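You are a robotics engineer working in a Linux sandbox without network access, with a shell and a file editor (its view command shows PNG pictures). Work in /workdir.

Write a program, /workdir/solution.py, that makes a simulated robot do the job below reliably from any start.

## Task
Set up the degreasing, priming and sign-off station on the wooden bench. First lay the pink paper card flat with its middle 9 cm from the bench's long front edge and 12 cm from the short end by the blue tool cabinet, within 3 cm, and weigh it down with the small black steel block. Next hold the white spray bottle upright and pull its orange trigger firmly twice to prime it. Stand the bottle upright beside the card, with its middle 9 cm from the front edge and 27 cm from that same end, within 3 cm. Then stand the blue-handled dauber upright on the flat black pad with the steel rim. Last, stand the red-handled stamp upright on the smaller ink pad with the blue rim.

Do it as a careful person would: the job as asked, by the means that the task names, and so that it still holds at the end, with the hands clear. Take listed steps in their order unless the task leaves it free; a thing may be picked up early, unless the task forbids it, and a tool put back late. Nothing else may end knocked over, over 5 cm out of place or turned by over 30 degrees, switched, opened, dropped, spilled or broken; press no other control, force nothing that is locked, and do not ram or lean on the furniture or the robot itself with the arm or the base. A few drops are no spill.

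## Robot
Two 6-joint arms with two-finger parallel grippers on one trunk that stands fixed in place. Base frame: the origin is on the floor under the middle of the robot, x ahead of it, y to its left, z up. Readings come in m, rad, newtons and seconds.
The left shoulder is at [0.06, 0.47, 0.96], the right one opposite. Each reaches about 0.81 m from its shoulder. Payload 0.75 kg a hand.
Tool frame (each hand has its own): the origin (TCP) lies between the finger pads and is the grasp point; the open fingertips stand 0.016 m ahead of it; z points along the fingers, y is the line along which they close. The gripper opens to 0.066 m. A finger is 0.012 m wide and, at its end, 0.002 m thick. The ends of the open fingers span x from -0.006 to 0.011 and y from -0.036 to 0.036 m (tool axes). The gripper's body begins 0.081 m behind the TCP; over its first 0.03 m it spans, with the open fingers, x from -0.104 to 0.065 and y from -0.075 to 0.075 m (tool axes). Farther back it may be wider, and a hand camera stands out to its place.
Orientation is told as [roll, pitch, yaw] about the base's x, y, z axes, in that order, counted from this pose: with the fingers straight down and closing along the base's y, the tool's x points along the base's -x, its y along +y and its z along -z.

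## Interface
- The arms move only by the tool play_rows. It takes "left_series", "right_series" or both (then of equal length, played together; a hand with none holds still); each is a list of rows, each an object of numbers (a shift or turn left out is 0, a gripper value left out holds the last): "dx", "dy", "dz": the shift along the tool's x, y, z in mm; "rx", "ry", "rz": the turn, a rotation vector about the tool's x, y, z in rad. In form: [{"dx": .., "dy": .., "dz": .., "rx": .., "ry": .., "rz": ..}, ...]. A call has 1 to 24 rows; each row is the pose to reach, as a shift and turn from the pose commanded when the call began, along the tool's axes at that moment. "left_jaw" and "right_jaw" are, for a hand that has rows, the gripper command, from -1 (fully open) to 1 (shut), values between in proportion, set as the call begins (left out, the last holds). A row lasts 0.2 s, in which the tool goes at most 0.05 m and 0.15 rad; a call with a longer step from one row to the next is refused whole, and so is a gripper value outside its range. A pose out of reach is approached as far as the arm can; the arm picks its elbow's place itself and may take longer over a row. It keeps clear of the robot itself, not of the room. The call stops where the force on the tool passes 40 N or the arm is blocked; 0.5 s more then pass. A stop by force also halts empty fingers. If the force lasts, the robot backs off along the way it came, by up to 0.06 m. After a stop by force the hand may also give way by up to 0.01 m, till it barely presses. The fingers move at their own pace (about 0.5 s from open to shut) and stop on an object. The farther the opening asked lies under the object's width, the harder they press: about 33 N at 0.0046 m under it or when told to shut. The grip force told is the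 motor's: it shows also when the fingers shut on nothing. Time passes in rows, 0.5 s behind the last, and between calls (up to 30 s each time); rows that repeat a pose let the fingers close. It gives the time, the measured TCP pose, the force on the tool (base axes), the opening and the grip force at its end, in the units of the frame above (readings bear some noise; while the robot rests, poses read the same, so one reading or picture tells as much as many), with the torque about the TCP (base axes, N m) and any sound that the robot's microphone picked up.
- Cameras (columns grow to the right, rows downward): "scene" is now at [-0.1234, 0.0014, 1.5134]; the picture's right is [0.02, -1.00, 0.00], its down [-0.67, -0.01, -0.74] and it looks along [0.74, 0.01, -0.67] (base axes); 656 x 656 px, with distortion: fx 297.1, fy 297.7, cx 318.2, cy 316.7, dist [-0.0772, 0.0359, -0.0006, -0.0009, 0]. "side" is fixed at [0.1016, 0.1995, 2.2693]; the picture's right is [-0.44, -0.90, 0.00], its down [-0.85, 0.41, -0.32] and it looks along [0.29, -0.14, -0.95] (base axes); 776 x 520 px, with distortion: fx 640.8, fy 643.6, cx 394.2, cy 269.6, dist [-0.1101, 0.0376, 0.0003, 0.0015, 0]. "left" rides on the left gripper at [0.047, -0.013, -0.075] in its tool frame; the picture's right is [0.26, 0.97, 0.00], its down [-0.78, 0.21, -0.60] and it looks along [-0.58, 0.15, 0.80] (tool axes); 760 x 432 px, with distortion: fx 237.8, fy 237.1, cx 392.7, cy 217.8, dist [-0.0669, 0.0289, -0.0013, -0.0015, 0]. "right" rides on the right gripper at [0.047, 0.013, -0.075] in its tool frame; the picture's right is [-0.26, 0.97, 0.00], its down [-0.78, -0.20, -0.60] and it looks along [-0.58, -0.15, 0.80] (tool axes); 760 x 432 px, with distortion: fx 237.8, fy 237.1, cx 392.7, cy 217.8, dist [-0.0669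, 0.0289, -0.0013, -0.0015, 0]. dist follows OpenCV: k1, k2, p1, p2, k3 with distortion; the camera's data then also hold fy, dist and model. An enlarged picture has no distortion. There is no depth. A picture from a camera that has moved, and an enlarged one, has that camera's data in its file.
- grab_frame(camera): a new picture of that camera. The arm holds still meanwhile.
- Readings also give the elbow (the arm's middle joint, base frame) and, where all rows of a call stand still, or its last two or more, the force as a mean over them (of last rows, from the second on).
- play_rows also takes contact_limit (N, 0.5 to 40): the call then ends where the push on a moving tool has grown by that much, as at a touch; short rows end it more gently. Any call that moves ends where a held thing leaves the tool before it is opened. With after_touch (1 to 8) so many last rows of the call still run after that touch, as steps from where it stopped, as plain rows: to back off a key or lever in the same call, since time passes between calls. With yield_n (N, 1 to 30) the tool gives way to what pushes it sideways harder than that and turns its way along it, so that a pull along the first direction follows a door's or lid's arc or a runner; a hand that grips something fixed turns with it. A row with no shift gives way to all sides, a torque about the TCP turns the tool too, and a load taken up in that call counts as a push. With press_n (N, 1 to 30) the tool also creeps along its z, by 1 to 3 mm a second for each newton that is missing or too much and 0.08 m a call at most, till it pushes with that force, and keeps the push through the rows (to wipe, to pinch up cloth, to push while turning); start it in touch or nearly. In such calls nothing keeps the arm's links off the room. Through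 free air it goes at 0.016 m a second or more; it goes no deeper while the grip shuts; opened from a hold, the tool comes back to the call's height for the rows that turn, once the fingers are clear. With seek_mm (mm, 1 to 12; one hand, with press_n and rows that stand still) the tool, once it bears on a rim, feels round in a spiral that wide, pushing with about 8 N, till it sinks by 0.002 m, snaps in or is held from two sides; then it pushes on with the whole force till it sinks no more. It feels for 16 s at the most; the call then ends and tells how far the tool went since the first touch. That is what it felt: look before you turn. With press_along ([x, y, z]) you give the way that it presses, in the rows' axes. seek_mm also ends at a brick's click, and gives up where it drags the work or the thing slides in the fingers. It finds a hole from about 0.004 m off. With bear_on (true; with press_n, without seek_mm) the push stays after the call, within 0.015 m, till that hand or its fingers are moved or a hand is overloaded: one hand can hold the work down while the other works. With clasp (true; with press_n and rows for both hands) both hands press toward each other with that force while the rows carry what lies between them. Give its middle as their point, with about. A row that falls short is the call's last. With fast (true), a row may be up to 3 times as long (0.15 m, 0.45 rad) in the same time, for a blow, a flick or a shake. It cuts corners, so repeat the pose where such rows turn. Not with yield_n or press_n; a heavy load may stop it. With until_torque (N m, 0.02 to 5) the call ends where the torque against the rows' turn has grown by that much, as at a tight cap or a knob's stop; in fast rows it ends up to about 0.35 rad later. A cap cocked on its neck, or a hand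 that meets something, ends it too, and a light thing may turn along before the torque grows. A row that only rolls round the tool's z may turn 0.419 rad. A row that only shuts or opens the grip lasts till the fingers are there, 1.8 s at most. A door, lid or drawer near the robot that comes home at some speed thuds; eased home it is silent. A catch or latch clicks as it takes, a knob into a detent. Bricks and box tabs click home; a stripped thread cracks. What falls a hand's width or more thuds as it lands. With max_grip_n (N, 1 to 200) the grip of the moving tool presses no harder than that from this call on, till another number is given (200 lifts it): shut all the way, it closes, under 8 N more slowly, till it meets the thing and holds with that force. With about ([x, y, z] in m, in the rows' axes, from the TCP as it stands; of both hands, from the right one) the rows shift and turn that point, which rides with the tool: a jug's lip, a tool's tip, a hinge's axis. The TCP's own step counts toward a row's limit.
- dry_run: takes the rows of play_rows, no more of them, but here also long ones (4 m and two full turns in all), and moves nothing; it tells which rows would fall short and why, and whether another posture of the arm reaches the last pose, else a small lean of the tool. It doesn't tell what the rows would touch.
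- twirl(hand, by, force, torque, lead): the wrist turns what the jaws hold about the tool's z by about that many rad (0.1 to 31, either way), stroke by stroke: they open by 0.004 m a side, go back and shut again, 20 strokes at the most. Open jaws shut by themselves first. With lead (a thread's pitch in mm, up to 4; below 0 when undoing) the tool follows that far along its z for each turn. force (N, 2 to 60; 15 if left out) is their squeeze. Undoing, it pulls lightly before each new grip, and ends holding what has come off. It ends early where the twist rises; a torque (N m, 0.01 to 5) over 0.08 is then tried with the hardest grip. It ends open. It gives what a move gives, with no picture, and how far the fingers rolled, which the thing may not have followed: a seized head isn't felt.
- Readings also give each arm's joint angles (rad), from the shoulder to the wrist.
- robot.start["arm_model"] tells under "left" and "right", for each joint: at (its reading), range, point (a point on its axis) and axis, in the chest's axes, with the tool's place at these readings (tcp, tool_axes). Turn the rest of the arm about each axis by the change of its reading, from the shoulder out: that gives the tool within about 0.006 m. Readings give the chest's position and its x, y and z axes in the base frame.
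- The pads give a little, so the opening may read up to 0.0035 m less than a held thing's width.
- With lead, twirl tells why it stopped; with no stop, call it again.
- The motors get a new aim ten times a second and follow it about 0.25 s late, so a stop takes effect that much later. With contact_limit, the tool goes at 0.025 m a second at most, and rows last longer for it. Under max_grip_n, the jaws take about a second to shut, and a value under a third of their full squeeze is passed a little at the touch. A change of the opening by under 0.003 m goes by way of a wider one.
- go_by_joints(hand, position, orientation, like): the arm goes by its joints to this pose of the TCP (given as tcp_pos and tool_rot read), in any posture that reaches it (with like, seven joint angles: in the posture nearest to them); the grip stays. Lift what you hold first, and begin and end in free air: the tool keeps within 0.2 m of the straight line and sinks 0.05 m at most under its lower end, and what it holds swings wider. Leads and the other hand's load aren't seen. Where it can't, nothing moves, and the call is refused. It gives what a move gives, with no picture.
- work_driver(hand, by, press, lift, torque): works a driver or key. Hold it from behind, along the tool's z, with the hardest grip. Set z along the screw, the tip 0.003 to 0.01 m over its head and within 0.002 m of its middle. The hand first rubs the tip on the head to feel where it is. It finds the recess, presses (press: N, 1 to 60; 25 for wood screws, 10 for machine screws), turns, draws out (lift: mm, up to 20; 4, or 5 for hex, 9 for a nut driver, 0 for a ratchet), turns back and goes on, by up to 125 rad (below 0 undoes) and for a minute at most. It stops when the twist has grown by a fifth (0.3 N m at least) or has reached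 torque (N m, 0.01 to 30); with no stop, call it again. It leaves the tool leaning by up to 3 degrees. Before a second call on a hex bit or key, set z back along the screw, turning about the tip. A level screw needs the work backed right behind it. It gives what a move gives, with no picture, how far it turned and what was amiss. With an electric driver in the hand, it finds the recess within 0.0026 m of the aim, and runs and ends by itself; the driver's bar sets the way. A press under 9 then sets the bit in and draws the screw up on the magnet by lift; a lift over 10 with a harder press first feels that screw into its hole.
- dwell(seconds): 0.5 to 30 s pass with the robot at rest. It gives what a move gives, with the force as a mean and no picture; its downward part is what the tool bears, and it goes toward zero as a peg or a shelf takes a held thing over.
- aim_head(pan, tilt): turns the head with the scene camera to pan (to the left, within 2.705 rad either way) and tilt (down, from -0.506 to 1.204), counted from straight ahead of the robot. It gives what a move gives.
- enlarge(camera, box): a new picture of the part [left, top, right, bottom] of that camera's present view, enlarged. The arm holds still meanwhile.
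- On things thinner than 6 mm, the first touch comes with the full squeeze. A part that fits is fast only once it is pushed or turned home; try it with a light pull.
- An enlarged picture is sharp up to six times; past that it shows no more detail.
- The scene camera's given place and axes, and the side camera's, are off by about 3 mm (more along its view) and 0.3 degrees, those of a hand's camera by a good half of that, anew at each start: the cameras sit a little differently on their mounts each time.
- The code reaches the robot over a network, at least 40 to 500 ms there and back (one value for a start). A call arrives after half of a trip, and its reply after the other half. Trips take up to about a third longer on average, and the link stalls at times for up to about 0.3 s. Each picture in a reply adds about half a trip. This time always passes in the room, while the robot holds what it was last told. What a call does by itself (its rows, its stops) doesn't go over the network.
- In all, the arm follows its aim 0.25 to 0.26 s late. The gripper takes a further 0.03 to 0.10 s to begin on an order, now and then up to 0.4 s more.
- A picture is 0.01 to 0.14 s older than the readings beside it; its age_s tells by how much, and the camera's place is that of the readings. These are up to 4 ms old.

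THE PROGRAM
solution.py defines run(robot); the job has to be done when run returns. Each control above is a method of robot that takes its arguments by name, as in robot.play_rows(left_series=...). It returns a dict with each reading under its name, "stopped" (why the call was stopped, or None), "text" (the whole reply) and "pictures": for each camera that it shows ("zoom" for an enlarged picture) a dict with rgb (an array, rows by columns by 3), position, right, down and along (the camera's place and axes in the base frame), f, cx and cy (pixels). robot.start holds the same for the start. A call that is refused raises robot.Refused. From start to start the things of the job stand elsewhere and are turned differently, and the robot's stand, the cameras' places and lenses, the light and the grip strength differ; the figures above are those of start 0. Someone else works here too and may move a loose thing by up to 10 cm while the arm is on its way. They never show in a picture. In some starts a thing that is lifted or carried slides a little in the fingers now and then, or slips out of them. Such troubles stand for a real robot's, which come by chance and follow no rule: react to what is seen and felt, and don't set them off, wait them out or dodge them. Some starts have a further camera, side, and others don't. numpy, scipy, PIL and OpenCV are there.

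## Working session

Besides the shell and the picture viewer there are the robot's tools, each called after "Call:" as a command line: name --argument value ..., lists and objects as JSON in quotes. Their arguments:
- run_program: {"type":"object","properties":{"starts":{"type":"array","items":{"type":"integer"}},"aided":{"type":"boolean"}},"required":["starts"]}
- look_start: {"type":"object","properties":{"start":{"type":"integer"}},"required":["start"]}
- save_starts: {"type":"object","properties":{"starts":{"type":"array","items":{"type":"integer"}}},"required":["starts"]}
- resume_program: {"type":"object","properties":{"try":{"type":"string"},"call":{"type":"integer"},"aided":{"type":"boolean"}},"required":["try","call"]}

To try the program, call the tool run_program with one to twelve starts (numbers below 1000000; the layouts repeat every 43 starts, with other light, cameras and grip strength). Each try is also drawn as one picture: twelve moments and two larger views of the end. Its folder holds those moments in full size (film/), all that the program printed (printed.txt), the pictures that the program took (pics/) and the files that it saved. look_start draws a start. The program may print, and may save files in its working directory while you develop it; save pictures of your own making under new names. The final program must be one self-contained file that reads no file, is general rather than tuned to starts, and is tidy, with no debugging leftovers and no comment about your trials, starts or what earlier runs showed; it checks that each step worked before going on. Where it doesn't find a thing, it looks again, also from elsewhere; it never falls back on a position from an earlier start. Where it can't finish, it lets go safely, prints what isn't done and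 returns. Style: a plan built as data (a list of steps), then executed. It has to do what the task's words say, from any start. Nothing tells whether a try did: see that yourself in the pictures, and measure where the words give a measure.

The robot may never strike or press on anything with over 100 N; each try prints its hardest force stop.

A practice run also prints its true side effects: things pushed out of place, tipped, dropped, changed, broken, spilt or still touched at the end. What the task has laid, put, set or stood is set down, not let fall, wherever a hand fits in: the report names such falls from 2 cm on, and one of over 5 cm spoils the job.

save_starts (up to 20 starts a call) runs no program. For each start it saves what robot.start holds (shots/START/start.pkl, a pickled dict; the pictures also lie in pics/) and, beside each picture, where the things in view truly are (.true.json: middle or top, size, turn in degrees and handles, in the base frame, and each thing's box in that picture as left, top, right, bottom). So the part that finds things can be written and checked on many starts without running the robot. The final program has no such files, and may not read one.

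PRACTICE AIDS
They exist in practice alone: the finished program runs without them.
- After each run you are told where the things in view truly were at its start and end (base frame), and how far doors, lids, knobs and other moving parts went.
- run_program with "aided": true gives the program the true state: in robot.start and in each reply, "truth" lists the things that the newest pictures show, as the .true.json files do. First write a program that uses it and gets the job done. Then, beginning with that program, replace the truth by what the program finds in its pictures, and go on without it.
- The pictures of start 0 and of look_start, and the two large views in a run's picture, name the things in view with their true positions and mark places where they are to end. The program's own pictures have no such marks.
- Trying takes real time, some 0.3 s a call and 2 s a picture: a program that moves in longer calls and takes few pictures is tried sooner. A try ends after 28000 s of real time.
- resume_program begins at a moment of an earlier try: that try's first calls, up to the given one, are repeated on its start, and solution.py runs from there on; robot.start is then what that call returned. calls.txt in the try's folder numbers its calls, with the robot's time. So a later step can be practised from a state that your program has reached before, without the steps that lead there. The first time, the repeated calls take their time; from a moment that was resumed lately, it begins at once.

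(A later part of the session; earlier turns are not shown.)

```bash
cd /workdir; ls; ls runs | tail -20; wc -l dev/p[0-9]_*.py; cat dev/build.sh
```

```text
dev
dev_bak1
dev_bak2
dev_bak3
dev_bak4
dev_bak5
dev_bak6
m.png
m_scene.png
m_side.png
pics
runs
shots
solution.py
start0
tab.py
tab2.py
030_start149
030_start150
030_start151
030_start152
030_start153
031_start150
032_start150
033_start150
034_start154
034_start155
034_start156
034_start157
034_start158
034_start159
034_start160
034_start161
034_start162
034_start163
034_start164
034_start165
   38 dev/p0_head.py
   93 dev/p1_geom.py
  228 dev/p2_view.py
  248 dev/p3_things.py
  332 dev/p4_arm.py
  322 dev/p5_room.py
  381 dev/p6_handle.py
  307 dev/p7_steps.py
 1949 total
#!/bin/bash
# usage: build.sh [extra files appended after the parts]
cd /workdir; cat dev/p[0-9]_*.py "$@" > solution.py; python3 -c "import ast;ast.parse(open('solution.py').read())"
```

```bash
cd /workdir; cat dev/p0_head.py dev/p1_geom.py dev/p2_view.py
```

```text
"""Sets up the degreasing, priming and sign-off station.

The head camera finds the bench and the things on it and maps the wood grain. Pictures from the hands are
matched against that map, which tells where a hand truly is. Every move is checked against a model of the
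room before it is played, and every step of PLAN is checked before the next one begins.
Units are metres, radians and newtons; places are in the base frame unless they are said to be on the bench.
"""
import copy
import itertools
from collections import Counter
from contextlib import suppress
from dataclasses import dataclass, field, replace

import cv2
import numpy as np
from scipy.spatial.transform import Rotation

UP = np.array([0.0, 0.0, 1.0])
FINGERS_DOWN = np.diag([-1.0, 1.0, -1.0])
BENCH_HEIGHT = 0.9
BENCH_THICKNESS = 0.04
OVEN_FRONT = 0.33

# What the arms keep out of besides the loose things, as x, y and z ranges on the bench.
FURNISHINGS = {
    "bench": ((0.0, 0.7), (0.0, 2.4), (-0.9, 0.0)),
    "oven": ((OVEN_FRONT, 0.75), (0.035, 0.42), (0.0, 0.53)),
    "oven handle": ((0.253, OVEN_FRONT), (0.05, 0.08), (0.195, 0.43)),
    "oven dial": ((0.302, OVEN_FRONT), (0.09, 0.13), (0.05, 0.095)),
    "cabinet": ((0.18, 0.8), (-0.9, -0.17), (-0.9, 0.14)),
    "jug": ((0.238, 0.39), (0.53, 0.65), (0.0, 0.145)),
    "cup": ((0.083, 0.157), (0.873, 0.947), (0.0, 0.1)),
    "back of the bench": ((0.245, 0.7), (0.7, 1.4), (0.0, 0.065)),
    "scale": ((0.05, 0.29), (1.03, 1.23), (0.0, 0.025)),
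}
# The robot's own trunk, and the space in front of it in which the work is looked for, in the base frame.
TRUNK = (-0.4, 0.17), (-0.65, 0.65), (0.0, 0.87)
WORK_SPACE = (0.31, 0.75), (-0.5, 0.6), (0.86, 0.92)


# ---------------------------------------------------------------- geometry

class Trouble(Exception):
    """Something did not work as it should."""


class Moved(Trouble):
    """A thing is not where it was seen before, and its new place is known."""


class NoWay(Trouble):
    """No arm can do this as things stand."""


def turn(vector):
    return Rotation.from_rotvec(vector).as_matrix()


def turn_vector(matrix):
    return Rotation.from_matrix(matrix).as_rotvec()


def length(vector):
    return np.linalg.norm(vector, axis=-1)


def unit(vector):
    return vector / np.linalg.norm(vector, axis=-1, keepdims=True)


def ramp(value, low, high):
    return np.clip((value - low) / (high - low), 0.0, 1.0)


@dataclass
class Pose:
    """A place and axes. Multiplying, shifting and indexing also work on a stack of poses."""
    p: np.ndarray
    R: np.ndarray = field(default_factory=lambda: np.eye(3))

    def __mul__(self, other):
        return Pose(self.p + (self.R @ other.p[..., None])[..., 0], self.R @ other.R)

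    def __getitem__(self, index):
        return Pose(self.p[index], self.R[index])

    def inverse(self):
        return Pose(-self.R.T @ self.p, self.R.T)

    def apply(self, points):
        return np.asarray(points) @ self.R.T + self.p

    def shifted(self, shift):
        return Pose(self.p + shift, self.R)

    def nudged(self, twist):
        """Shifted by twist[:3] and turned about its own origin by twist[3:]."""
        return Pose(self.p + twist[:3], turn(twist[3:]) @ self.R)

    def twist_to(self, other):
        return np.r_[other.p - self.p, turn_vector(other.R @ self.R.T)]

    @property
    def yaw(self):
        return np.arctan2(self.R[1, 0] - self.R[0, 1], self.R[0, 0] + self.R[1, 1])


def stack(poses):
    return Pose(np.array([pose.p for pose in poses]), np.array([pose.R for pose in poses]))


def upright(place, yaw):
    return Pose(np.array(place, float), turn(UP * yaw))


def corners(xs, ys, zs):
    return np.array(list(itertools.product(xs, ys, zs)), float)


def slab(size_x, size_y, bottom, top, rounding=0.0):
    """Corner points of a box about the z axis, with its upright edges rounded off."""
    x, y = size_x / 2, size_y / 2
    return np.vstack([corners((-x, x), (rounding - y, y - rounding), (bottom, top)),
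                      corners((rounding - x, x - rounding), (-y, y), (bottom, top))])


def rings(*levels):
    """Points of a round body, from (height, radius) or (height, radius along x, radius along y)."""
    angle = np.arange(16) * np.pi / 8
    return np.vstack([np.c_[level[1] * np.cos(angle), level[-1] * np.sin(angle), np.full(16, level[0])]
                      for level in levels])


# ---------------------------------------------------------------- pictures

WOOD_TINT = np.array([0.72, 0.62, 0.48], np.float32)


class View:
    """A picture with its camera. `hidden` marks the pixels that the robot's own fingers cover."""

    def __init__(self, picture):
        self.rgb = picture["rgb"]
        u, _, vt = np.linalg.svd(np.column_stack([picture["right"], picture["down"], picture["along"]]))
        self.pose = Pose(np.array(picture["position"], float), u @ vt)
        self.focal = np.array([picture["f"], picture.get("fy", picture["f"])])
        self.centre = np.array([picture["cx"], picture["cy"]])
        self.dist = np.array(picture.get("dist", np.zeros(5)), float)
        self.hidden = np.zeros(self.rgb.shape[:2], np.uint8)
        self.wood = WOOD_TINT * 230

    def placed(self, pose):
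        view = copy.copy(self)
        view.pose = pose
        return view

    def project(self, points):
        local = (np.asarray(points) - self.pose.p) @ self.pose.R
        x, y = np.moveaxis(local[..., :2] / np.maximum(local[..., 2:], 1e-3), -1, 0)
        k1, k2, p1, p2 = self.dist[:4]
        r2 = np.minimum(x * x + y * y, 9.0)
        gain = 1 + k1 * r2 + k2 * r2 * r2
        bent = np.stack([x * gain + 2 * p1 * x * y + p2 * (r2 + 2 * x * x),
                         y * gain + 2 * p2 * x * y + p1 * (r2 + 2 * y * y)], -1)
        return np.clip(bent * self.focal + self.centre, -2e4, 2e4)

    def on_level(self, pixels, height):
        """The points at this height that are seen at these pixels."""
        matrix = np.array([[self.focal[0], 0, self.centre[0]], [0, self.focal[1], self.centre[1]], [0, 0, 1]])
        flat = cv2.undistortPoints(np.array(pixels, float).reshape(-1, 1, 2), matrix, self.dist)[:, 0]
        rays = np.c_[flat, np.ones(len(flat))] @ self.pose.R.T
        return self.pose.p + rays * (height - self.pose.p[2]) / np.minimum(rays[:, 2:], -1e-3)

    def sample(self, points):
        """Colours at a grid of points, and which of the points are in view."""
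        pixels = self.project(points).astype(np.float32)
        colours = cv2.remap(self.rgb, pixels, None, cv2.INTER_LINEAR)
        hidden = cv2.remap(self.hidden, pixels, None, cv2.INTER_NEAREST, borderValue=1)
        return colours.astype(np.float32), hidden == 0

    def balance_on(self, bench):
        """Notes what colour the bench's wood has in this picture."""
        colours, seen = self.sample(level_grid(bench, np.arange(0.005, 0.3, 0.005), np.arange(0.005, 1.0, 0.005)))
        rgb = colours[seen] + 1
        r, g, b = rgb.T
        woody = rgb[(r > 0.85 * g) & (r < 1.55 * g) & (g > 0.95 * b) & (g < 1.8 * b) & (g > 35)]
        if len(woody) > 30:
            warmth = np.log(woody[:, 0] / woody[:, 2])
            woody = woody[warmth > np.percentile(warmth, 85) - 0.14]
            self.wood = np.median(woody[woody[:, 1] >= np.percentile(woody[:, 1], 30)], axis=0)

    def balanced(self, points):
        """As sample, with the colour cast taken out: the bench's wood becomes WOOD_TINT."""
        colours, seen = self.sample(points)
        return (colours + 4) / (self.wood + 4) * WOOD_TINT, seen

    def covered(self, hulls, margin=3):
        """The same picture with these convex bodies marked as hiding what is behind them."""
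        view = copy.copy(self)
        view.hidden = self.hidden.copy()
        for hull in hulls:
            hull = hull[(hull - self.pose.p) @ self.pose.R[:, 2] > 0.003]
            if len(hull):
                outline = cv2.convexHull(self.project(hull).astype(np.int32))
                cv2.fillConvexPoly(view.hidden, outline, 1)
                cv2.polylines(view.hidden, [outline], True, 1, 2 * margin + 1)
        return view


def cue(name, colours):
    """How much each balanced colour looks like the named one, from 0 to 1."""
    r, g, b = np.moveaxis(colours, -1, 0)
    if name == "wood":
        return (ramp(np.abs(np.log(r / g) - 0.15), 0.2, 0.1) * ramp(np.abs(np.log(g / b) - 0.28), 0.22, 0.13)
                * ramp(g, 0.2, 0.34))
    if name == "pink":
        return (ramp(r * b / g ** 2, 1.12, 1.3) * ramp(r / g, 1.06, 1.16) * ramp(b / g, 0.92, 1.03)
                * ramp(b / r, 0.42, 0.55) * ramp(r, 0.2, 0.3))
    if name == "red":
        return ramp(r / g, 1.6, 2.4) * ramp(g / b, 1.7, 1.35) * ramp(b / r, 0.6, 0.45) * ramp(r, 0.12, 0.2)
    if name == "orange":
        return ramp(r / g, 1.3, 1.5) * ramp(g / b, 1.1, 1.3) * ramp(r, 0.12, 0.2)
    if name == "blue":
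        return ramp(b / r, 1.15, 1.6) * ramp(b / g, 1.05, 1.25) * ramp(b, 0.12, 0.22)
    if name == "white":
        return ramp(g / b, 1.24, 1.16) * ramp(r / b, 0.7, 0.8) * ramp(r / g, 1.35, 1.25) * ramp(g, 0.16, 0.26)
    value, palest = colours.max(-1), {"dark": 0.33, "drab": 0.6}[name]
    grey = ramp(r / b, 1.42, 1.28) * ramp(value, palest + 0.15, palest)
    return np.maximum(ramp(value, 0.36, 0.22), grey) * ramp(b / r, 1.9, 1.4) * ramp(r / g, 1.9, 1.4)


def level_grid(frame, xs, ys):
    x, y = np.meshgrid(xs, ys, indexing="ij")
    return frame.apply(np.stack([x, y, np.zeros_like(x)], -1))


def fit_line(along, across):
    """Slope and offset of the line that most of the points lie on."""
    slopes = np.linspace(-0.2, 0.2, 81)
    offsets = np.median(across - slopes[:, None] * along, axis=1)
    misses = np.abs(across - slopes[:, None] * along - offsets[:, None])
    close = misses[np.argmax((misses < 0.003).sum(1))] < 0.003
    if close.mean() < 0.4:
        raise Trouble("the bench's edges are not clear in the picture")
    return np.polyfit(along[close], across[close], 1)


def find_bench(view):
    """The bench's frame: at the right front corner of its top, x away from the robot, y along the front edge."""
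    view.balance_on(Pose(np.array([0.4, -0.2, BENCH_HEIGHT])))
    xs, ys = np.arange(0.15, 1.0, 0.002), np.arange(-0.8, 0.7, 0.002)
    colours, seen = view.balanced(level_grid(Pose(UP * BENCH_HEIGHT), xs, ys))
    wood = cv2.morphologyEx(((cue("wood", colours) > 0.4) & seen).astype(np.uint8), cv2.MORPH_OPEN, np.ones((3, 3)))
    count, labels = cv2.connectedComponents(wood)
    areas = np.bincount(labels[xs > 0.4].ravel(), minlength=count)[1:]
    if count < 2 or areas.max() < 10000:
        raise Trouble("the bench is not in view")
    top = labels == 1 + np.argmax(areas)
    columns = np.flatnonzero(top.any(0))[25:375]
    rim = np.c_[xs[top.argmax(0)[columns]] - 0.001, ys[columns], np.full(len(columns), BENCH_HEIGHT)]
    lower_rim = view.on_level(view.project(rim), BENCH_HEIGHT - BENCH_THICKNESS)
    slope, front = fit_line(lower_rim[:, 1], lower_rim[:, 0])
    rows = np.flatnonzero(top.any(1) & (xs > front + 0.02) & (xs < front + 0.3))
    end_slope, end = fit_line(xs[rows], ys[top.argmax(1)[rows]] - 0.001)
    corner = np.linalg.solve([[1, -slope], [-end_slope, 1]], [front, end])
    return upright([*corner, BENCH_HEIGHT], -np.arctan(slope))


class GrainMap:
    """The bench's wood grain seen from above; a hand's picture is matched against it."""
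    CELL = 0.0015
    PATCH = 28
    BORDER = 44

    def __init__(self, bench):
        self.bench = bench
        self.xs = np.arange(-self.BORDER, 220 + self.BORDER) * self.CELL
        self.ys = np.arange(-self.BORDER, 680 + self.BORDER) * self.CELL
        self.points = level_grid(bench, self.xs, self.ys)
        self.inside = np.outer((self.xs > 0.008) & (self.xs < 0.32), (self.ys > 0.008) & (self.ys < 1.02))
        self.grain = np.zeros(self.inside.shape, np.float32)
        self.known = np.zeros(self.inside.shape, np.float32)

    def grain_in(self, view, inside=True):
        colours, seen = view.balanced(self.points)
        offset = self.points - view.pose.p
        sharp = (offset ** 2).sum(-1) / np.abs(offset[..., 2]) / view.focal[0] < 0.004
        wood = ((cue("wood", colours) > 0.5) & seen & sharp & inside).astype(np.uint8)
        wood = cv2.erode(cv2.morphologyEx(wood, cv2.MORPH_CLOSE, np.ones((3, 3))), np.ones((5, 5))).astype(np.float32)
        shade = np.log(colours.sum(-1)) * wood
        fine, coarse = (cv2.GaussianBlur(shade, (0, 0), s) / (cv2.GaussianBlur(wood, (0, 0), s) + 1e-6)
                        for s in (0.9, 3.5))
        return (np.tanh((fine - coarse) / 0.03) * wood).astype(np.float32), wood

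    def add(self, view):
        grain, known = self.grain_in(view, self.inside)
        fresh = known > self.known
        self.grain[fresh], self.known[fresh] = grain[fresh], 1.0

    def likeness(self, view, reach):
        """Middles of the picture's patches, and how well each fits the map at each shift up to `reach` cells."""
        grain, known = self.grain_in(view)
        size, middles, fits = self.PATCH, [], []
        for i, j in itertools.product(*(range(reach, n - size - reach, size * 2 // 3) for n in known.shape)):
            patch = np.s_[i:i + size, j:j + size]
            window = np.s_[i - reach:i + size + reach, j - reach:j + size + reach]
            if known[patch].mean() < 0.45 or self.known[window].mean() < 0.15:
                continue
            both, mine, theirs = (cv2.matchTemplate(a, b, cv2.TM_CCORR) for a, b in (
                (self.grain[window], grain[patch]), (self.known[window], grain[patch] ** 2),
                (self.grain[window] ** 2, known[patch])))
            fits.append(both / np.sqrt((np.abs(mine) + 6) * (np.abs(theirs) + 6)))
            middles.append(np.average(self.points[patch].reshape(-1, 3), axis=0, weights=known[patch].ravel()))
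        return np.array(middles), np.array(fits)

    def shift_rates(self, points, eye, pivot):
        """By how many cells the points move on the map for each part of a twist of the hand about `pivot`."""
        rays = points - eye
        moves = np.concatenate([np.broadcast_to(np.eye(3), (len(points), 3, 3)),
                                np.cross(np.eye(3), (points - pivot)[:, None])], axis=1)
        moves = moves - rays[:, None] * moves[..., 2:] / rays[:, None, 2:]
        return (moves @ self.bench.R)[..., :2].transpose(0, 2, 1) / self.CELL

    def match(self, view, tool):
        """The tool's true pose and its covariance, from a picture taken at about `tool`; None if nothing fits."""
        mount, first = tool.inverse() * view.pose, tool
        firmness = np.diag(np.repeat([0.012, 0.06], 3) ** -2)
        random = np.random.default_rng(0)
        for reach in (24, 7, 3):
            eye = tool * mount
            middles, fits = self.likeness(view.placed(eye), reach)
            if len(middles) < 6:
                return None
            rates, side = self.shift_rates(middles, eye.p, tool.p), 2 * reach + 1
            peaks = np.array(np.unravel_index(fits.reshape(len(fits), -1).argmax(1), (side, side))).T
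            index = np.arange(len(fits))
            heights = fits[index, peaks[:, 0], peaks[:, 1]]
            shifts = peaks - float(reach)
            for axis, step in enumerate(np.eye(2, dtype=int)):
                before, after = (fits[(index, *np.clip(peaks + s * step, 0, side - 1).T)] for s in (-1, 1))
                shifts[:, axis] += 0.5 * (after - before) / (2 * heights - before - after + 1e-6)
            normal, pull = np.einsum("nij,nik->njk", rates, rates), np.einsum("nij,ni->nj", rates, shifts)
            back = firmness @ tool.twist_to(first)
            odds = np.maximum(heights, 0.01) ** 4
            draws = random.choice(len(fits), (800, 3), p=odds / odds.sum())
            twists = np.linalg.solve(normal[draws].sum(1) + firmness, (pull[draws].sum(1) + back)[..., None])[..., 0]
            cells = np.rint(np.einsum("nij,hj->hni", rates, twists)).astype(int) + reach
            in_reach = (np.abs(cells - reach) <= reach).all(-1)
            votes = fits[(index, *np.moveaxis(np.clip(cells, 0, side - 1), -1, 0))] * in_reach
            twist = twists[np.argmax((np.maximum(votes, 0) ** 2).sum(1))]
            for slack in (3.0, 1.5, 1.0):
                miss = length(rates @ twist - shifts)
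                weights = 4 * ramp(heights, 0.25, 0.7) / (1 + (miss / slack) ** 2) ** 2
                twist = np.linalg.solve(np.tensordot(weights, normal, 1) + firmness, weights @ pull + back)
            tool = tool.nudged(twist)
        agreeing = ((miss < 1.0) & (heights > 0.45)).sum()
        if agreeing < max(6, 0.3 * len(miss)):
            return None
        return tool, 6 * np.linalg.inv(np.tensordot(weights, normal, 1) + firmness)
```

```bash
cd /workdir; cat dev/p3_things.py
```

```text
# ---------------------------------------------------------------- things

PLAIN_COLOURS = ("drab", "white")


@dataclass(eq=False)
class Thing:
    """A loose thing, described in its own frame, whose origin is the middle of its foot.

    parts: (colour, convex hull), from the bottom up.  boxes: (x range, y range, z range) that bound it.
    mark: (colour, height, width) of the patch by which it is first spotted.
    first_seen: where it stood at first.  home: where it is to go back to, once the robot has taken it.
    """
    name: str
    parts: list
    boxes: list
    mark: tuple
    symmetry: float = np.pi
    pose: Pose = None
    first_seen: Pose = None
    home: Pose = None

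    def __post_init__(self):
        self.points = np.vstack([hull for _, hull in self.parts])
        self.height = self.points[:, 2].max()
        self.radius = length(self.points[:, :2]).max()
        self.flat, self.tall = self.height < 0.02, self.height > 0.2
        step = 0.012 if self.flat else 0.025
        self.skin = np.vstack([corners(*(np.linspace(low, high, int((high - low) / step) + 2) for low, high in box))
                               for box in self.boxes])

    def hulls(self, pose=None):
        return [(pose or self.pose).apply(hull) for _, hull in self.parts]

    def blocks(self, pose=None):
        return [Block.spanning(pose or self.pose, *box) for box in self.boxes]

    def foot(self, pose=None):
        return Block.spanning(pose or self.pose, *self.boxes[0])


@dataclass
class Block:
    """A box that the arms must keep out of."""
    pose: Pose
    half: np.ndarray

    @staticmethod
    def spanning(frame, *ranges):
        return Block(frame * Pose(np.mean(ranges, axis=1)), np.ptp(ranges, axis=1) / 2)

    def distance(self, points):
        beyond = np.abs((points - self.pose.p) @ self.pose.R) - self.half
        return length(np.maximum(beyond, 0)) + np.minimum(beyond.max(-1), 0)

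    def spacing(self, other):
        """The gap between two upright boxes seen from above; below zero, how far they overlap."""
        axes = np.hstack([self.pose.R[:2, :2], other.pose.R[:2, :2]])
        extent = sum(np.abs(axes.T @ box.pose.R[:2, :2]) @ box.half[:2] for box in (self, other))
        return (np.abs((other.pose.p - self.pose.p)[:2] @ axes) - extent).max()


def centred(size_x, size_y, bottom, top):
    return (-size_x / 2, size_x / 2), (-size_y / 2, size_y / 2), (bottom, top)


def profile(outline, width):
    """A flat part of the bottle, from its outline in x and z."""
    return np.array([(x, y, z) for x, z in outline for y in (-width / 2, width / 2)])


def make_things():
    things = [
        Thing("card", [("pink", slab(0.127, 0.076, 0, 0.001))], [centred(0.127, 0.076, 0, 0.002)],
              ("pink", 0.001, 0.06)),
        Thing("bottle",
              [("white", rings((0, 0.047, 0.024), (0.01, 0.053, 0.029), (0.105, 0.053, 0.029), (0.13, 0.043, 0.026),
                               (0.186, 0.014))),
               ("white", rings((0.186, 0.0135), (0.213, 0.0135))),
               ("orange", profile([(0.030, 0.248), (0.040, 0.248), (0.047, 0.225), (0.040, 0.225)], 0.012)),
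               ("orange", profile([(0.040, 0.225), (0.047, 0.225), (0.044, 0.201), (0.038, 0.201)], 0.012)),
               ("orange", rings((0.211, 0.0165), (0.229, 0.0165))),
               ("orange", rings((0.229, 0.011), (0.24, 0.011))),
               ("orange", profile([(0.044, 0.251), (0.058, 0.251), (0.058, 0.267), (0.044, 0.267)], 0.016)),
               ("white", profile([(-0.042, 0.23), (-0.035, 0.262), (-0.027, 0.269), (0.044, 0.27), (0.044, 0.248)],
                                 0.026))],
              [centred(0.106, 0.058, 0, 0.13), centred(0.076, 0.048, 0.13, 0.16), centred(0.05, 0.036, 0.16, 0.185),
               centred(0.03, 0.03, 0.185, 0.23), ((0.034, 0.047), (-0.007, 0.007), (0.2, 0.25)),
               ((-0.042, 0.058), (-0.014, 0.014), (0.232, 0.27))],
              ("orange", 0.22, 0.024), symmetry=2 * np.pi),
        Thing("stamp",
              [("drab", slab(0.062, 0.03, 0, 0.022, 0.003)), ("red", rings((0.022, 0.0075), (0.058, 0.0075))),
               ("red", rings((0.055, 0.008), (0.061, 0.013), (0.071, 0.013), (0.077, 0.007)))],
              [centred(0.062, 0.03, 0, 0.023), centred(0.015, 0.015, 0.023, 0.056),
               centred(0.024, 0.024, 0.056, 0.078)],
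              ("red", 0.066, 0.02)),
        Thing("dauber",
              [("drab", np.vstack([slab(0.038, 0.028, 0, 0.011), slab(0.042, 0.032, 0.011, 0.02, 0.001)])),
               ("blue", rings((0.02, 0.0108), (0.078, 0.0108), (0.083, 0.007)))],
              [centred(0.042, 0.032, 0, 0.022), centred(0.021, 0.021, 0.022, 0.085)], ("blue", 0.07, 0.018)),
        Thing("ink pad",
              [("blue", slab(0.09, 0.06, 0.001, 0.01, 0.003)), ("drab", slab(0.08, 0.05, 0.012, 0.013))],
              [centred(0.09, 0.06, 0, 0.014)], ("blue", 0.01, 0.09)),
        Thing("primer pad",
              [(None, slab(0.1, 0.08, 0.001, 0.014, 0.003)), ("drab", slab(0.092, 0.072, 0.014, 0.019))],
              [centred(0.1, 0.08, 0, 0.019)], ("dark", 0.018, 0.07)),
        Thing("block",
              [("drab", np.vstack([slab(0.04, 0.03, 0.003, 0.022, 0.003), slab(0.034, 0.024, 0, 0.025)]))],
              [centred(0.04, 0.03, 0, 0.025)], ("dark", 0.014, 0.028)),
    ]
    return {thing.name: thing for thing in things}


class Silhouette:
    """Compares the picture around one place with how a thing would look there."""
    PIXELS = 26000

    def __init__(self, view, thing, pose, bench, others=(), slack=0.02):
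        self.thing, self.eye = thing, view.pose.p
        offsets = pose.apply(thing.points) - self.eye
        along = unit(unit(offsets).mean(0))
        right = unit(np.cross(pose.R[:, 2] + [1e-3, 0, 0], along))
        self.axes = np.column_stack([right, np.cross(along, right), along])
        local = offsets @ self.axes
        depth = np.maximum(local[:, 2:], 0.03)
        self.low = np.clip(((local[:, :2] - slack) / depth).min(0), -1.5, 0)
        span = np.clip(((local[:, :2] + slack) / depth).max(0), 0, 1.5) - self.low
        self.focal = np.sqrt(self.PIXELS / span.prod())
        u, v = np.meshgrid(*(low + np.arange(int(size * self.focal)) / self.focal for low, size in zip(self.low, span)))
        rays = np.stack([u, v, np.ones_like(u)], -1) @ self.axes.T
        self.colours, self.seen = view.balanced(self.eye + rays)
        behind = bench.inverse().apply(self.eye + rays * (bench.p[2] - self.eye[2]) / np.minimum(rays[..., 2:], -1e-3))
        self.on_bench = (behind[..., 0] > 0.002) & (behind[..., 1] > 0.002) & (behind[..., 0] < OVEN_FRONT - 0.005)
        self.nearest = np.full(u.shape, np.inf, np.float32)
        hulls = [hull for other in others if other.height > 0.005 for hull in other.hulls()]
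        for hull in sorted(hulls, key=self.range_of, reverse=True):
            self.paint(self.nearest, hull, self.range_of(hull))
        self.cues, self.telling = [], []
        self.gains = np.zeros((len(thing.parts) + 1, *u.shape), np.float32)
        for gain, (colour, hull) in zip(self.gains[1:], thing.parts):
            self.cues.append(cue(colour, self.colours) if colour else np.full(u.shape, 0.5))
            visible = self.seen & (self.nearest > self.range_of(pose.apply(hull)) + (0.2 if thing.flat else 0.0))
            gain[:] = (2 * self.cues[-1] - 1) * visible
            if colour in PLAIN_COLOURS:
                visible &= self.on_bench & np.isinf(self.nearest)
                gain[:] = 0.5 * np.where(visible, gain, np.minimum(gain, 0))
            self.telling.append(visible)
        self.index = np.arange(u.size)
        ranges = [self.range_of(hull) for hull in thing.hulls(pose)]
        self.order = range(len(ranges)) if thing.flat else np.argsort(ranges)[::-1].tolist()

    def range_of(self, hull):
        return float(length(hull.mean(0) - self.eye))

    def paint(self, image, hull, value):
        local = (hull - self.eye) @ self.axes
        if local[:, 2].min() > 0.005:
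            pixels = np.clip((local[:, :2] / local[:, 2:] - self.low) * self.focal, -3e3, 3e3)
            cv2.fillConvexPoly(image, cv2.convexHull((pixels * 16).astype(np.int32)), value, shift=4)

    def labels(self, pose):
        labels = np.zeros(self.seen.shape, np.uint8)
        hulls = self.thing.hulls(pose)
        for number in self.order:
            self.paint(labels, hulls[number], number + 1)
        return labels

    def score(self, pose):
        return self.gains.ravel()[self.labels(pose).ravel() * np.int64(self.index.size) + self.index].sum()

    def climb(self, pose, twists, scales, reach=0.06):
        """Tries the twists, in ever smaller steps, for as long as they make the thing fit better."""
        start, best = pose.p, self.score(pose)
        moves = [sign * twist for twist in twists for sign in (1, -1)]
        for scale in scales:
            for _ in range(12):
                before = best
                for move in moves:
                    trial = pose.nudged(move * scale)
                    score = self.score(trial) if length(trial.p - start) < reach else -np.inf
                    if score > best:
                        best, pose = score, trial
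                if best == before:
                    break
        return best, pose

    def sighting(self, pose):
        labels = self.labels(pose)
        samples = {}
        for number, (colour, _) in enumerate(self.thing.parts):
            values = self.cues[number][(labels == number + 1) & self.telling[number]]
            samples[colour] = np.r_[samples.get(colour, []), values]
        area = max((labels > 0).sum(), 1)
        shares = [values.mean() for colour, values in samples.items() if colour and len(values) > 0.04 * area]
        halo = (cv2.dilate(labels, np.ones((17, 17))) > 0) & (cv2.dilate(labels, np.ones((7, 7))) == 0)
        halo &= self.seen & np.isinf(self.nearest) & (self.on_bench | (self.thing.mark[0] != "dark"))
        spill = cue(self.thing.mark[0], self.colours[halo]).mean() if halo.sum() > 20 else 0.0
        return Sighting(pose, min(shares, default=0.0) - spill, sum(map(len, samples.values())) / area)


@dataclass
class Sighting:
    """A pose, how well the thing there explains the picture (1 at best), and what part of it is in view."""
    pose: Pose
    fit: float
    in_view: float


SLIDES = np.array([[1, 0, 0, 0, 0, 0], [0, 1, 0, 0, 0, 0], [0.7, 0.7, 0, 0, 0, 0], [0.7, -0.7, 0, 0, 0, 0],
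                   [0, 0, 0, 0, 0, 30]]) * 0.001


def fit_thing(view, thing, guess, bench, others, any_turn=False):
    """Where near the guess the thing best fits the picture. A view from beside it does not tell how far off it is."""
    slides = SLIDES
    if thing.tall and view.pose.p[2] < guess.p[2] + 2 * thing.height:
        slides = np.array([np.r_[unit(np.cross(UP, guess.p - view.pose.p)) * 0.001, 0, 0, 0], SLIDES[-1]])
    silhouette = Silhouette(view, thing, guess, bench, others)
    turns, reach = (0.0, np.pi / 2) if thing.flat else (0.0,), 0.03
    if any_turn:
        turns, reach = np.arange(0, thing.symmetry, np.pi / 4), 0.06
    starts = [silhouette.climb(guess.nudged(np.r_[0, 0, 0, UP * angle]), slides, (8, 3), reach) for angle in turns]
    pose = max(starts, key=lambda start: start[0])[1]
    silhouette = Silhouette(view, thing, pose, bench, others, slack=0.012)
    return silhouette.sighting(silhouette.climb(pose, slides, (3, 1.2, 0.5), 0.012)[1])


def spot(view, thing, bench, others):
    """Places where the picture shows a patch like the thing's mark: near its old place, if that is known."""
    colour, height, width = thing.mark
    cell = 0.003
    xs, ys = np.arange(-0.03, 0.33, cell), np.arange(-0.01, 0.98, cell)
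    points = level_grid(bench.shifted(UP * height), xs, ys)
    colours, seen = view.covered([hull for other in others for hull in other.hulls()], 2).balanced(points)
    like = cue(colour, colours) * seen
    size = int(width / cell) | 1
    strength = cv2.blur(like, (size, size)) - 0.7 * cv2.blur(like, (2 * size + 1, 2 * size + 1))
    strength[(xs < 0.0) | (xs > 0.32)] = strength[:, ys < 0.005] = 0
    if thing.pose:
        strength[length((points - thing.pose.p)[..., :2]) > 0.15] = 0
    places = []
    while len(places) < 4 and strength.max() > 0.04:
        place = points[np.unravel_index(strength.argmax(), strength.shape)]
        places.append(place - UP * height)
        strength[length(points - place) < max(width, 0.03)] = 0
    return places
```

```bash
cd /workdir; cat dev/p4_arm.py
```

```text
# ---------------------------------------------------------------- arms

OPEN = 0.066
FINGERTIP = np.array([0.003, 0.0, 0.016])
RIGHT_CAMERA = np.array([0.047, 0.0127, -0.0755])
# Cross-sections of a finger: z, x from, x to, thickness.
FINGER_SECTIONS = ((0.016, -0.002, 0.008, 0.002), (-0.037, -0.017, 0.028, 0.027), (-0.06, -0.021, 0.032, 0.032),
                   (-0.075, -0.024, 0.034, 0.032))
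# Spheres that bound the hand: x, y, z, radius. A finger's y counts from its pad.
FINGER_SPHERES = np.array(
    [(0.003, 0.002, 0.013, 0.003), (0.003, 0.0045, 0.004, 0.005)]
    + [(x, r, z, r) for z, r, xs in ((-0.008, 0.006, (-0.002, 0.009)), (-0.022, 0.008, (-0.005, 0.014)),
                                     (-0.038, 0.011, (-0.007, 0.018)), (-0.058, 0.012, (-0.011, 0.004, 0.02)))
       for x in xs])
HAND_SPHERES = np.array(
    [(x, y, -0.09, 0.022) for x in (-0.012, 0.018) for y in (-0.06, -0.03, 0.0, 0.03, 0.06)]
    + [(0.049, y, -0.083, 0.018) for y in (-0.013, 0.013)]
    + [(-0.088, 0, -0.125, 0.036), (-0.045, 0, -0.12, 0.022)]
    + [(0, 0, -0.125, 0.032), (0, 0, -0.16, 0.035), (0, 0, -0.2, 0.042)])


def finger_spheres(gap):
    one = FINGER_SPHERES + [0, gap / 2, 0, 0]
    return np.vstack([one, one * [1, -1, 1, 1]])


def finger_hulls(gap):
    return [np.vstack([corners((low, high), (side * gap / 2, side * (gap / 2 + thickness)), (z,))
                       for z, low, high, thickness in FINGER_SECTIONS]) for side in (1, -1)]


def tool_turn(heading, tilt, camera_on_top):
    """The fingers lean `tilt` from straight down toward `heading` and close along a level line."""
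    return turn(UP * heading) @ turn([0, -tilt, 0]) @ FINGERS_DOWN @ turn(UP * np.pi * camera_on_top)


def between(start, end, step=0.004):
    """A stack of poses along the straight line from start to end, both included."""
    twist = start.twist_to(end)
    twists = np.linspace(0, twist, int(max(length(twist[:3]), 0.2 * length(twist[3:])) / step) + 2)
    return Pose(start.p + twists[:, :3], turn(twists[:, 3:]) @ start.R)


class Link:
    """The robot's controls, its arms, its latest readings, and the number of clicks that it has heard."""

    def __init__(self, robot):
        self.robot, self.readings, self.clicks = robot, robot.start, 0
        self.arms = {side: Arm(self, side) for side in ("left", "right")}

    def call(self, control, **arguments):
        try:
            reply = getattr(self.robot, control)(**arguments)
        except self.robot.Refused as refusal:
            raise Trouble(f"{control} was refused: {refusal}") from refusal
        if "left_tcp_pos" in reply:
            self.readings = reply
        self.clicks += str(reply.get("heard")).count("click")
        return reply

    def picture(self, camera, box=None):
        if box is None:
            return View(self.call("grab_frame", camera=camera)["pictures"][camera])
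        return View(self.call("enlarge", camera=camera, box=box)["pictures"]["zoom"])


class Arm:
    """One arm. Its joints and poses are the true ones: the readings, put right by what its camera has shown."""
    LOW = np.array([-0.9, -0.75, 0.5, -2.6, 0.22, -2.96])
    HIGH = np.array([1.7, 1.15, 2.4, 2.6, 1.85, 2.96])
    FRICTION_LAG = np.array([3, 12, 8, 5, 4, 4.5]) * 0.001
    GIVE = np.array([0.0, 5.5, 6, 20, 12, 0.0]) * 0.001
    REST = np.array([-0.3, -0.6, 1.85, 0.0, 1.6, 0.0])

    def __init__(self, link, side):
        self.link, self.side = link, side
        self.mirror = np.diag([1.0, -1.0 if side == "left" else 1.0, 1.0])
        start = link.readings
        model = start["arm_model"][side]
        _, shoulder, _, elbow, _, wrist, _ = np.array(model["point"])
        self.shoulder = shoulder + start["chest position"]
        self.upper, self.fore = length(elbow - shoulder), length(wrist - elbow)
        self.hand = length(model["tcp"] - wrist)
        self.crook = np.arccos(unit(elbow - shoulder) @ unit(wrist - elbow)) - model["at"][3]
        self.mount = Pose(self.mirror @ RIGHT_CAMERA, self.read_pose().R.T @ View(start["pictures"][side]).pose.R)
        self.error = np.zeros(9)
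        self.error_spread = np.diag(np.repeat([0.012, 0.04, 0.006], 3) ** 2)
        self.command, self.slack = self.joints, np.zeros(6)
        self.last_fix, self.camera_ys = np.full(6, np.inf), []
        self.wood = WOOD_TINT * 230
        self.held, self.grip, self.held_gap, self.slid = None, None, 0.0, 0.0

    # Kinematics. The left arm is the mirror image of the right one.

    def chain(self, joints):
        """Elbow, wrist and tool places from the shoulder, and the tool's axes, for one or many sets of joints."""
        q = np.atleast_2d(joints)
        forearm = Rotation.from_euler("ZY", np.c_[q[:, 0], q[:, 1] + q[:, 2]])
        elbow = Rotation.from_euler("ZY", np.c_[q[:, 0], q[:, 1] - self.crook]).apply(UP * self.upper)
        wrist = elbow + forearm.apply(UP * self.fore)
        axes = (forearm * Rotation.from_euler("ZYZ", q[:, 3:])).as_matrix()
        tcp = wrist + axes[:, :, 2] * self.hand
        return elbow @ self.mirror, wrist @ self.mirror, tcp @ self.mirror, self.mirror @ axes @ self.mirror

    def bare_pose(self, joints):
        _, _, tcp, axes = self.chain(joints)
        return Pose(self.shoulder + tcp[0], axes[0])

    def bare_joints(self, poses):
        """One set of joints for each pose of a stack."""
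        axes = self.mirror @ poses.R.reshape(-1, 3, 3) @ self.mirror
        wrist = (poses.p - self.shoulder) @ self.mirror - self.hand * axes[:, :, 2]
        reach = length(wrist)
        bend = np.arccos(np.clip((reach ** 2 - self.upper ** 2 - self.fore ** 2) / (2 * self.upper * self.fore), -1, 1))
        heading = np.arctan2(wrist[:, 1], wrist[:, 0])
        lean = (np.arccos(wrist[:, 2] / reach)
                - np.arctan2(self.fore * np.sin(bend), self.upper + self.fore * np.cos(bend)))
        w = Rotation.from_euler("ZY", np.c_[heading, lean + bend]).inv().as_matrix() @ axes
        return np.c_[heading, lean + self.crook, bend - self.crook, np.arctan2(w[:, 1, 2], w[:, 0, 2]),
                     np.arccos(np.clip(w[:, 2, 2], -1, 1)), np.arctan2(w[:, 2, 1], -w[:, 2, 0])]

    def pose_at(self, joints):
        return self.bare_pose(joints).shifted(self.error[6:])

    def joints_for(self, poses):
        return self.bare_joints(poses.shifted(-self.error[6:]))

    def rates(self, joints):
        """The tool's twist for a turn of each joint."""
        here = self.bare_pose(joints)
        return np.array([here.twist_to(self.bare_pose(joints + step)) for step in np.eye(6) * 1e-4]).T / 1e-4

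    def leeway(self, joints):
        """How far the joints are from the ends of their ranges."""
        read = joints - self.error[:6]
        return np.minimum(read - self.LOW, self.HIGH - read).min(-1)

    def trace(self, poses, leeway=-0.05):
        """The joints for a chain of poses, or None if the arm cannot follow it."""
        path = self.joints_for(poses)
        smooth = len(path) < 2 or np.abs(np.diff(path, axis=0)).max() < 0.5
        return path if smooth and self.leeway(path).min() > leeway else None

    def outward(self, poses, lean):
        """The poses, moved outward where needed so that the upper arm, now at `lean`, never rises under a load."""
        joints = self.joints_for(poses)
        wrists = self.chain(joints)[1]
        slant = np.maximum.accumulate(np.maximum(joints[:, 1], lean)) - self.crook
        drop = self.upper * np.cos(slant) - wrists[:, 2]
        reach = self.upper * np.sin(slant) + np.sqrt(np.maximum(self.fore ** 2 - drop ** 2, 0))
        return poses.shifted(wrists * [1, 1, 0] * (reach / length(wrists[:, :2]) - 1)[:, None])

    def spheres(self, joints, extra=np.empty((0, 4))):
        """Middles and radii of spheres about the links, the hand and `extra` ones in the tool's frame."""
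        elbow, wrist, tcp, axes = self.chain(joints)
        on_tool = np.vstack([HAND_SPHERES, extra])
        upper = elbow[:, None] * np.linspace(0.4, 0.8, 3)[:, None]
        fore = elbow[:, None] + (wrist - elbow)[:, None] * np.linspace(0, 0.85, 6)[:, None]
        middles = np.concatenate([upper, fore, tcp[:, None] + on_tool[:, :3] @ axes.transpose(0, 2, 1)], axis=1)
        return middles + self.shoulder + self.error[6:], np.r_[np.full(9, 0.048), on_tool[:, 3]]

    # Readings.

    def read_pose(self):
        readings = self.link.readings
        axes = Rotation.from_euler("xyz", readings[f"{self.side}_tool_rot"]).as_matrix() @ FINGERS_DOWN
        return Pose(np.array(readings[f"{self.side}_tcp_pos"]), axes)

    @property
    def joints(self):
        return self.bare_joints(self.read_pose())[0] + self.error[:6]

    @property
    def pose(self):
        return self.pose_at(self.joints)

    @property
    def gap(self):
        return max(self.link.readings[f"{self.side}_finger_gap"], 0.0)

    @property
    def at_rest(self):
        return np.abs(self.joints - self.REST).max() < 0.2

    @property
    def strayed(self):
        """How far the joints have turned since a picture last showed where the hand is."""
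        return np.abs(self.joints - self.last_fix).max()

    @property
    def sag(self):
        """By how much the joints' aims lead them, apart from friction: this is what bears a load."""
        return self.command - self.slack - (self.joints - self.error[:6])

    def friction_lag(self, joints):
        """By how much each joint trails its aim when it turns back, and when it turns forward."""
        back = -self.FRICTION_LAG
        back[1] = self.FRICTION_LAG[1] - np.clip(0.08 * length(self.chain(joints)[2][0, :2]), 0.024, 0.046)
        return back, self.FRICTION_LAG

    def bearing(self, weight):
        """The sag with which the arm bears this weight where it is now."""
        return weight * self.GIVE * self.rates(self.joints)[2]

    def track_load(self):
        """Keeps the held thing's pose up to date, and makes sure that it is still there."""
        thing = self.held
        if thing:
            thing.pose = self.pose * self.grip.inverse()
            if self.gap < 0.4 * self.held_gap:
                self.held = None
                raise Trouble(f"the {thing.name} slipped out of the hand")

    def picture(self):
        """A picture from the hand, placed where the hand is thought to be."""
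        view = self.link.picture(self.side)
        view.pose, view.wood = self.pose * self.mount, self.wood
        return view.covered([self.pose.apply(hull) for hull in finger_hulls(self.gap)])

    def align_camera(self, view):
        """Puts the camera's sideways place on the hand right, if the picture shows both fingertips' inner edges."""
        outward, edges = np.arange(-0.008, 0.006, 0.0002), []
        for side in 1, -1:
            lines = corners((0.001,), side * (self.gap / 2 + outward), (0.014, 0.012, 0.01)).reshape(-1, 3, 3)
            red = view.balanced(self.pose.apply(lines))[0][..., 0].mean(1)
            fall = red[:-8] - red[8:]
            if fall.max() < 0.15 or red[:fall.argmax() + 1].min() < 0.35:
                return
            edges.append(outward[fall.argmax() + 4])
        if -0.005 < sum(edges) < 0.001:
            self.camera_ys.append(self.mount.p[1] - (edges[0] - edges[1]) / 2)
            self.mount.p[1] = np.median(self.camera_ys)

    def look(self, grain, clutter):
        """A picture from the hand, whose place is put right by the bench's grain if the picture shows enough of it.

        `clutter` are the hulls of things that may hide the bench.
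        """
        view, joints, expected = self.picture(), self.joints, self.pose
        bare = view.covered(clutter)
        bare.balance_on(grain.bench)
        view.wood = self.wood = bare.wood
        self.align_camera(view)
        view.pose = bare.pose = expected * self.mount
        matched = grain.match(bare, expected)
        if matched is None:
            return view
        (found, covariance), travel = matched, np.minimum(np.abs(joints - self.last_fix), 1.0)
        spread = self.error_spread + np.diag(np.r_[(0.002 + 0.006 * travel) * [1, 1, 1, 2, 2, 2], [0.001] * 3] ** 2)
        rates = np.c_[self.rates(joints), np.eye(6, 3)]
        gain = spread @ rates.T @ np.linalg.inv(rates @ spread @ rates.T + covariance)
        self.error = self.error + gain @ expected.twist_to(found)
        self.error_spread, self.last_fix = spread - gain @ rates @ spread, self.joints
        self.track_load()
        return view.placed(self.pose * self.mount)

    # Moves.

    def play(self, path, speed=0.2, sag=None):
        """Follows a path of joints from where the arm is. Gives the reason if it was stopped, else None.

        The aims lead the joints by their friction and by the present sag, which changes to `sag` if that is given.
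        """
        path = np.vstack([self.joints, path]) - self.error[:6]
        _, _, tcp, axes = self.chain(path)
        turned = Rotation.from_matrix(axes[1:] @ axes[:-1].transpose(0, 2, 1)).magnitude()
        rows_needed = np.max([length(np.diff(tcp, axis=0)) / (0.2 * speed), turned / min(0.12, speed),
                              np.abs(np.diff(path, axis=0)).max(1) / 0.2], axis=0)
        progress = np.r_[0, np.cumsum(rows_needed + 1e-6)]
        count = max(int(progress[-1]) + 1, 2 if sag is None else 6)
        marks = np.linspace(0, progress[-1], count + 1)[1:]
        steps = np.array([np.interp(marks, progress, joint) for joint in path.T]).T
        for chunk in np.array_split(steps, (count + 21) // 22):
            previous, slack, aims = self.joints - self.error[:6], self.slack, [self.command]
            for step, lead in zip(chunk, np.linspace(self.sag, self.sag if sag is None else sag, len(chunk) + 1)[1:]):
                slack, previous = np.clip(slack + 6 * (step - previous), *self.friction_lag(step)), step
                stride = self.bare_pose(aims[-1]).twist_to(self.bare_pose(step + lead + slack))
                parts = int(max(length(stride[:3]) / 0.046, length(stride[3:]) / 0.14)) + 1
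                aims += list(np.linspace(aims[-1], step + lead + slack, parts + 1)[1:])
            for first in range(1, len(aims), 24):
                reason = self.send(aims[first:first + 24], slack)
                if reason:
                    return reason
        return None

    def send(self, aims, slack):
        """Plays one row for each set of joint aims. Gives the reason if the call was stopped, else None.

        A stop sets the aims of both arms to where they are.
        """
        origin = self.bare_pose(self.command).inverse()
        rows = [dict(zip(("dx", "dy", "dz", "rx", "ry", "rz"), np.r_[row.p * 1000, turn_vector(row.R)].tolist()))
                for row in (origin * self.bare_pose(aim) for aim in aims)]
        reply = self.link.call("play_rows", **{f"{self.side}_series": rows})
        reason = reply["stopped"] or next((key for key in reply if "out of reach" in key), None)
        self.command, self.slack = aims[-1], slack
        for arm in self.link.arms.values():
            if reply["stopped"] or (reason and arm is self):
                arm.command, arm.slack = arm.joints - arm.error[:6], np.zeros(6)
        self.track_load()
        return reason

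    def follow(self, path, speed=0.2, sag=None):
        reason = self.play(path, speed, sag)
        if reason:
            raise Trouble(f"the {self.side} arm was stopped: {reason}")

    def line_to(self, pose):
        path = self.trace(between(self.pose, pose), leeway=-0.08)
        if path is None:
            raise Trouble(f"the {self.side} arm cannot go straight there")
        return path[1:]

    def move(self, pose, speed=0.06, sag=None):
        self.follow(self.line_to(pose), speed, sag)

    def settle(self, pose, within, blocked_at=0.03):
        """Goes straight to the pose and corrects until it is that near, along x, y and z. Backs off if blocked."""
        start, sag = self.pose, self.sag
        for attempt in range(4):
            self.move(pose)
            miss = self.pose.p - pose.p
            if length(miss / within) < 1:
                return
            if length(miss) > blocked_at + 0.003 * attempt:
                self.move(start, sag=sag)
                raise Trouble(f"something is in the way of the {self.side} hand")

    def set_gap(self, gap):
        self.link.call("play_rows", **{f"{self.side}_series": [{}], f"{self.side}_jaw": 1 - 2 * gap / OPEN})
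```

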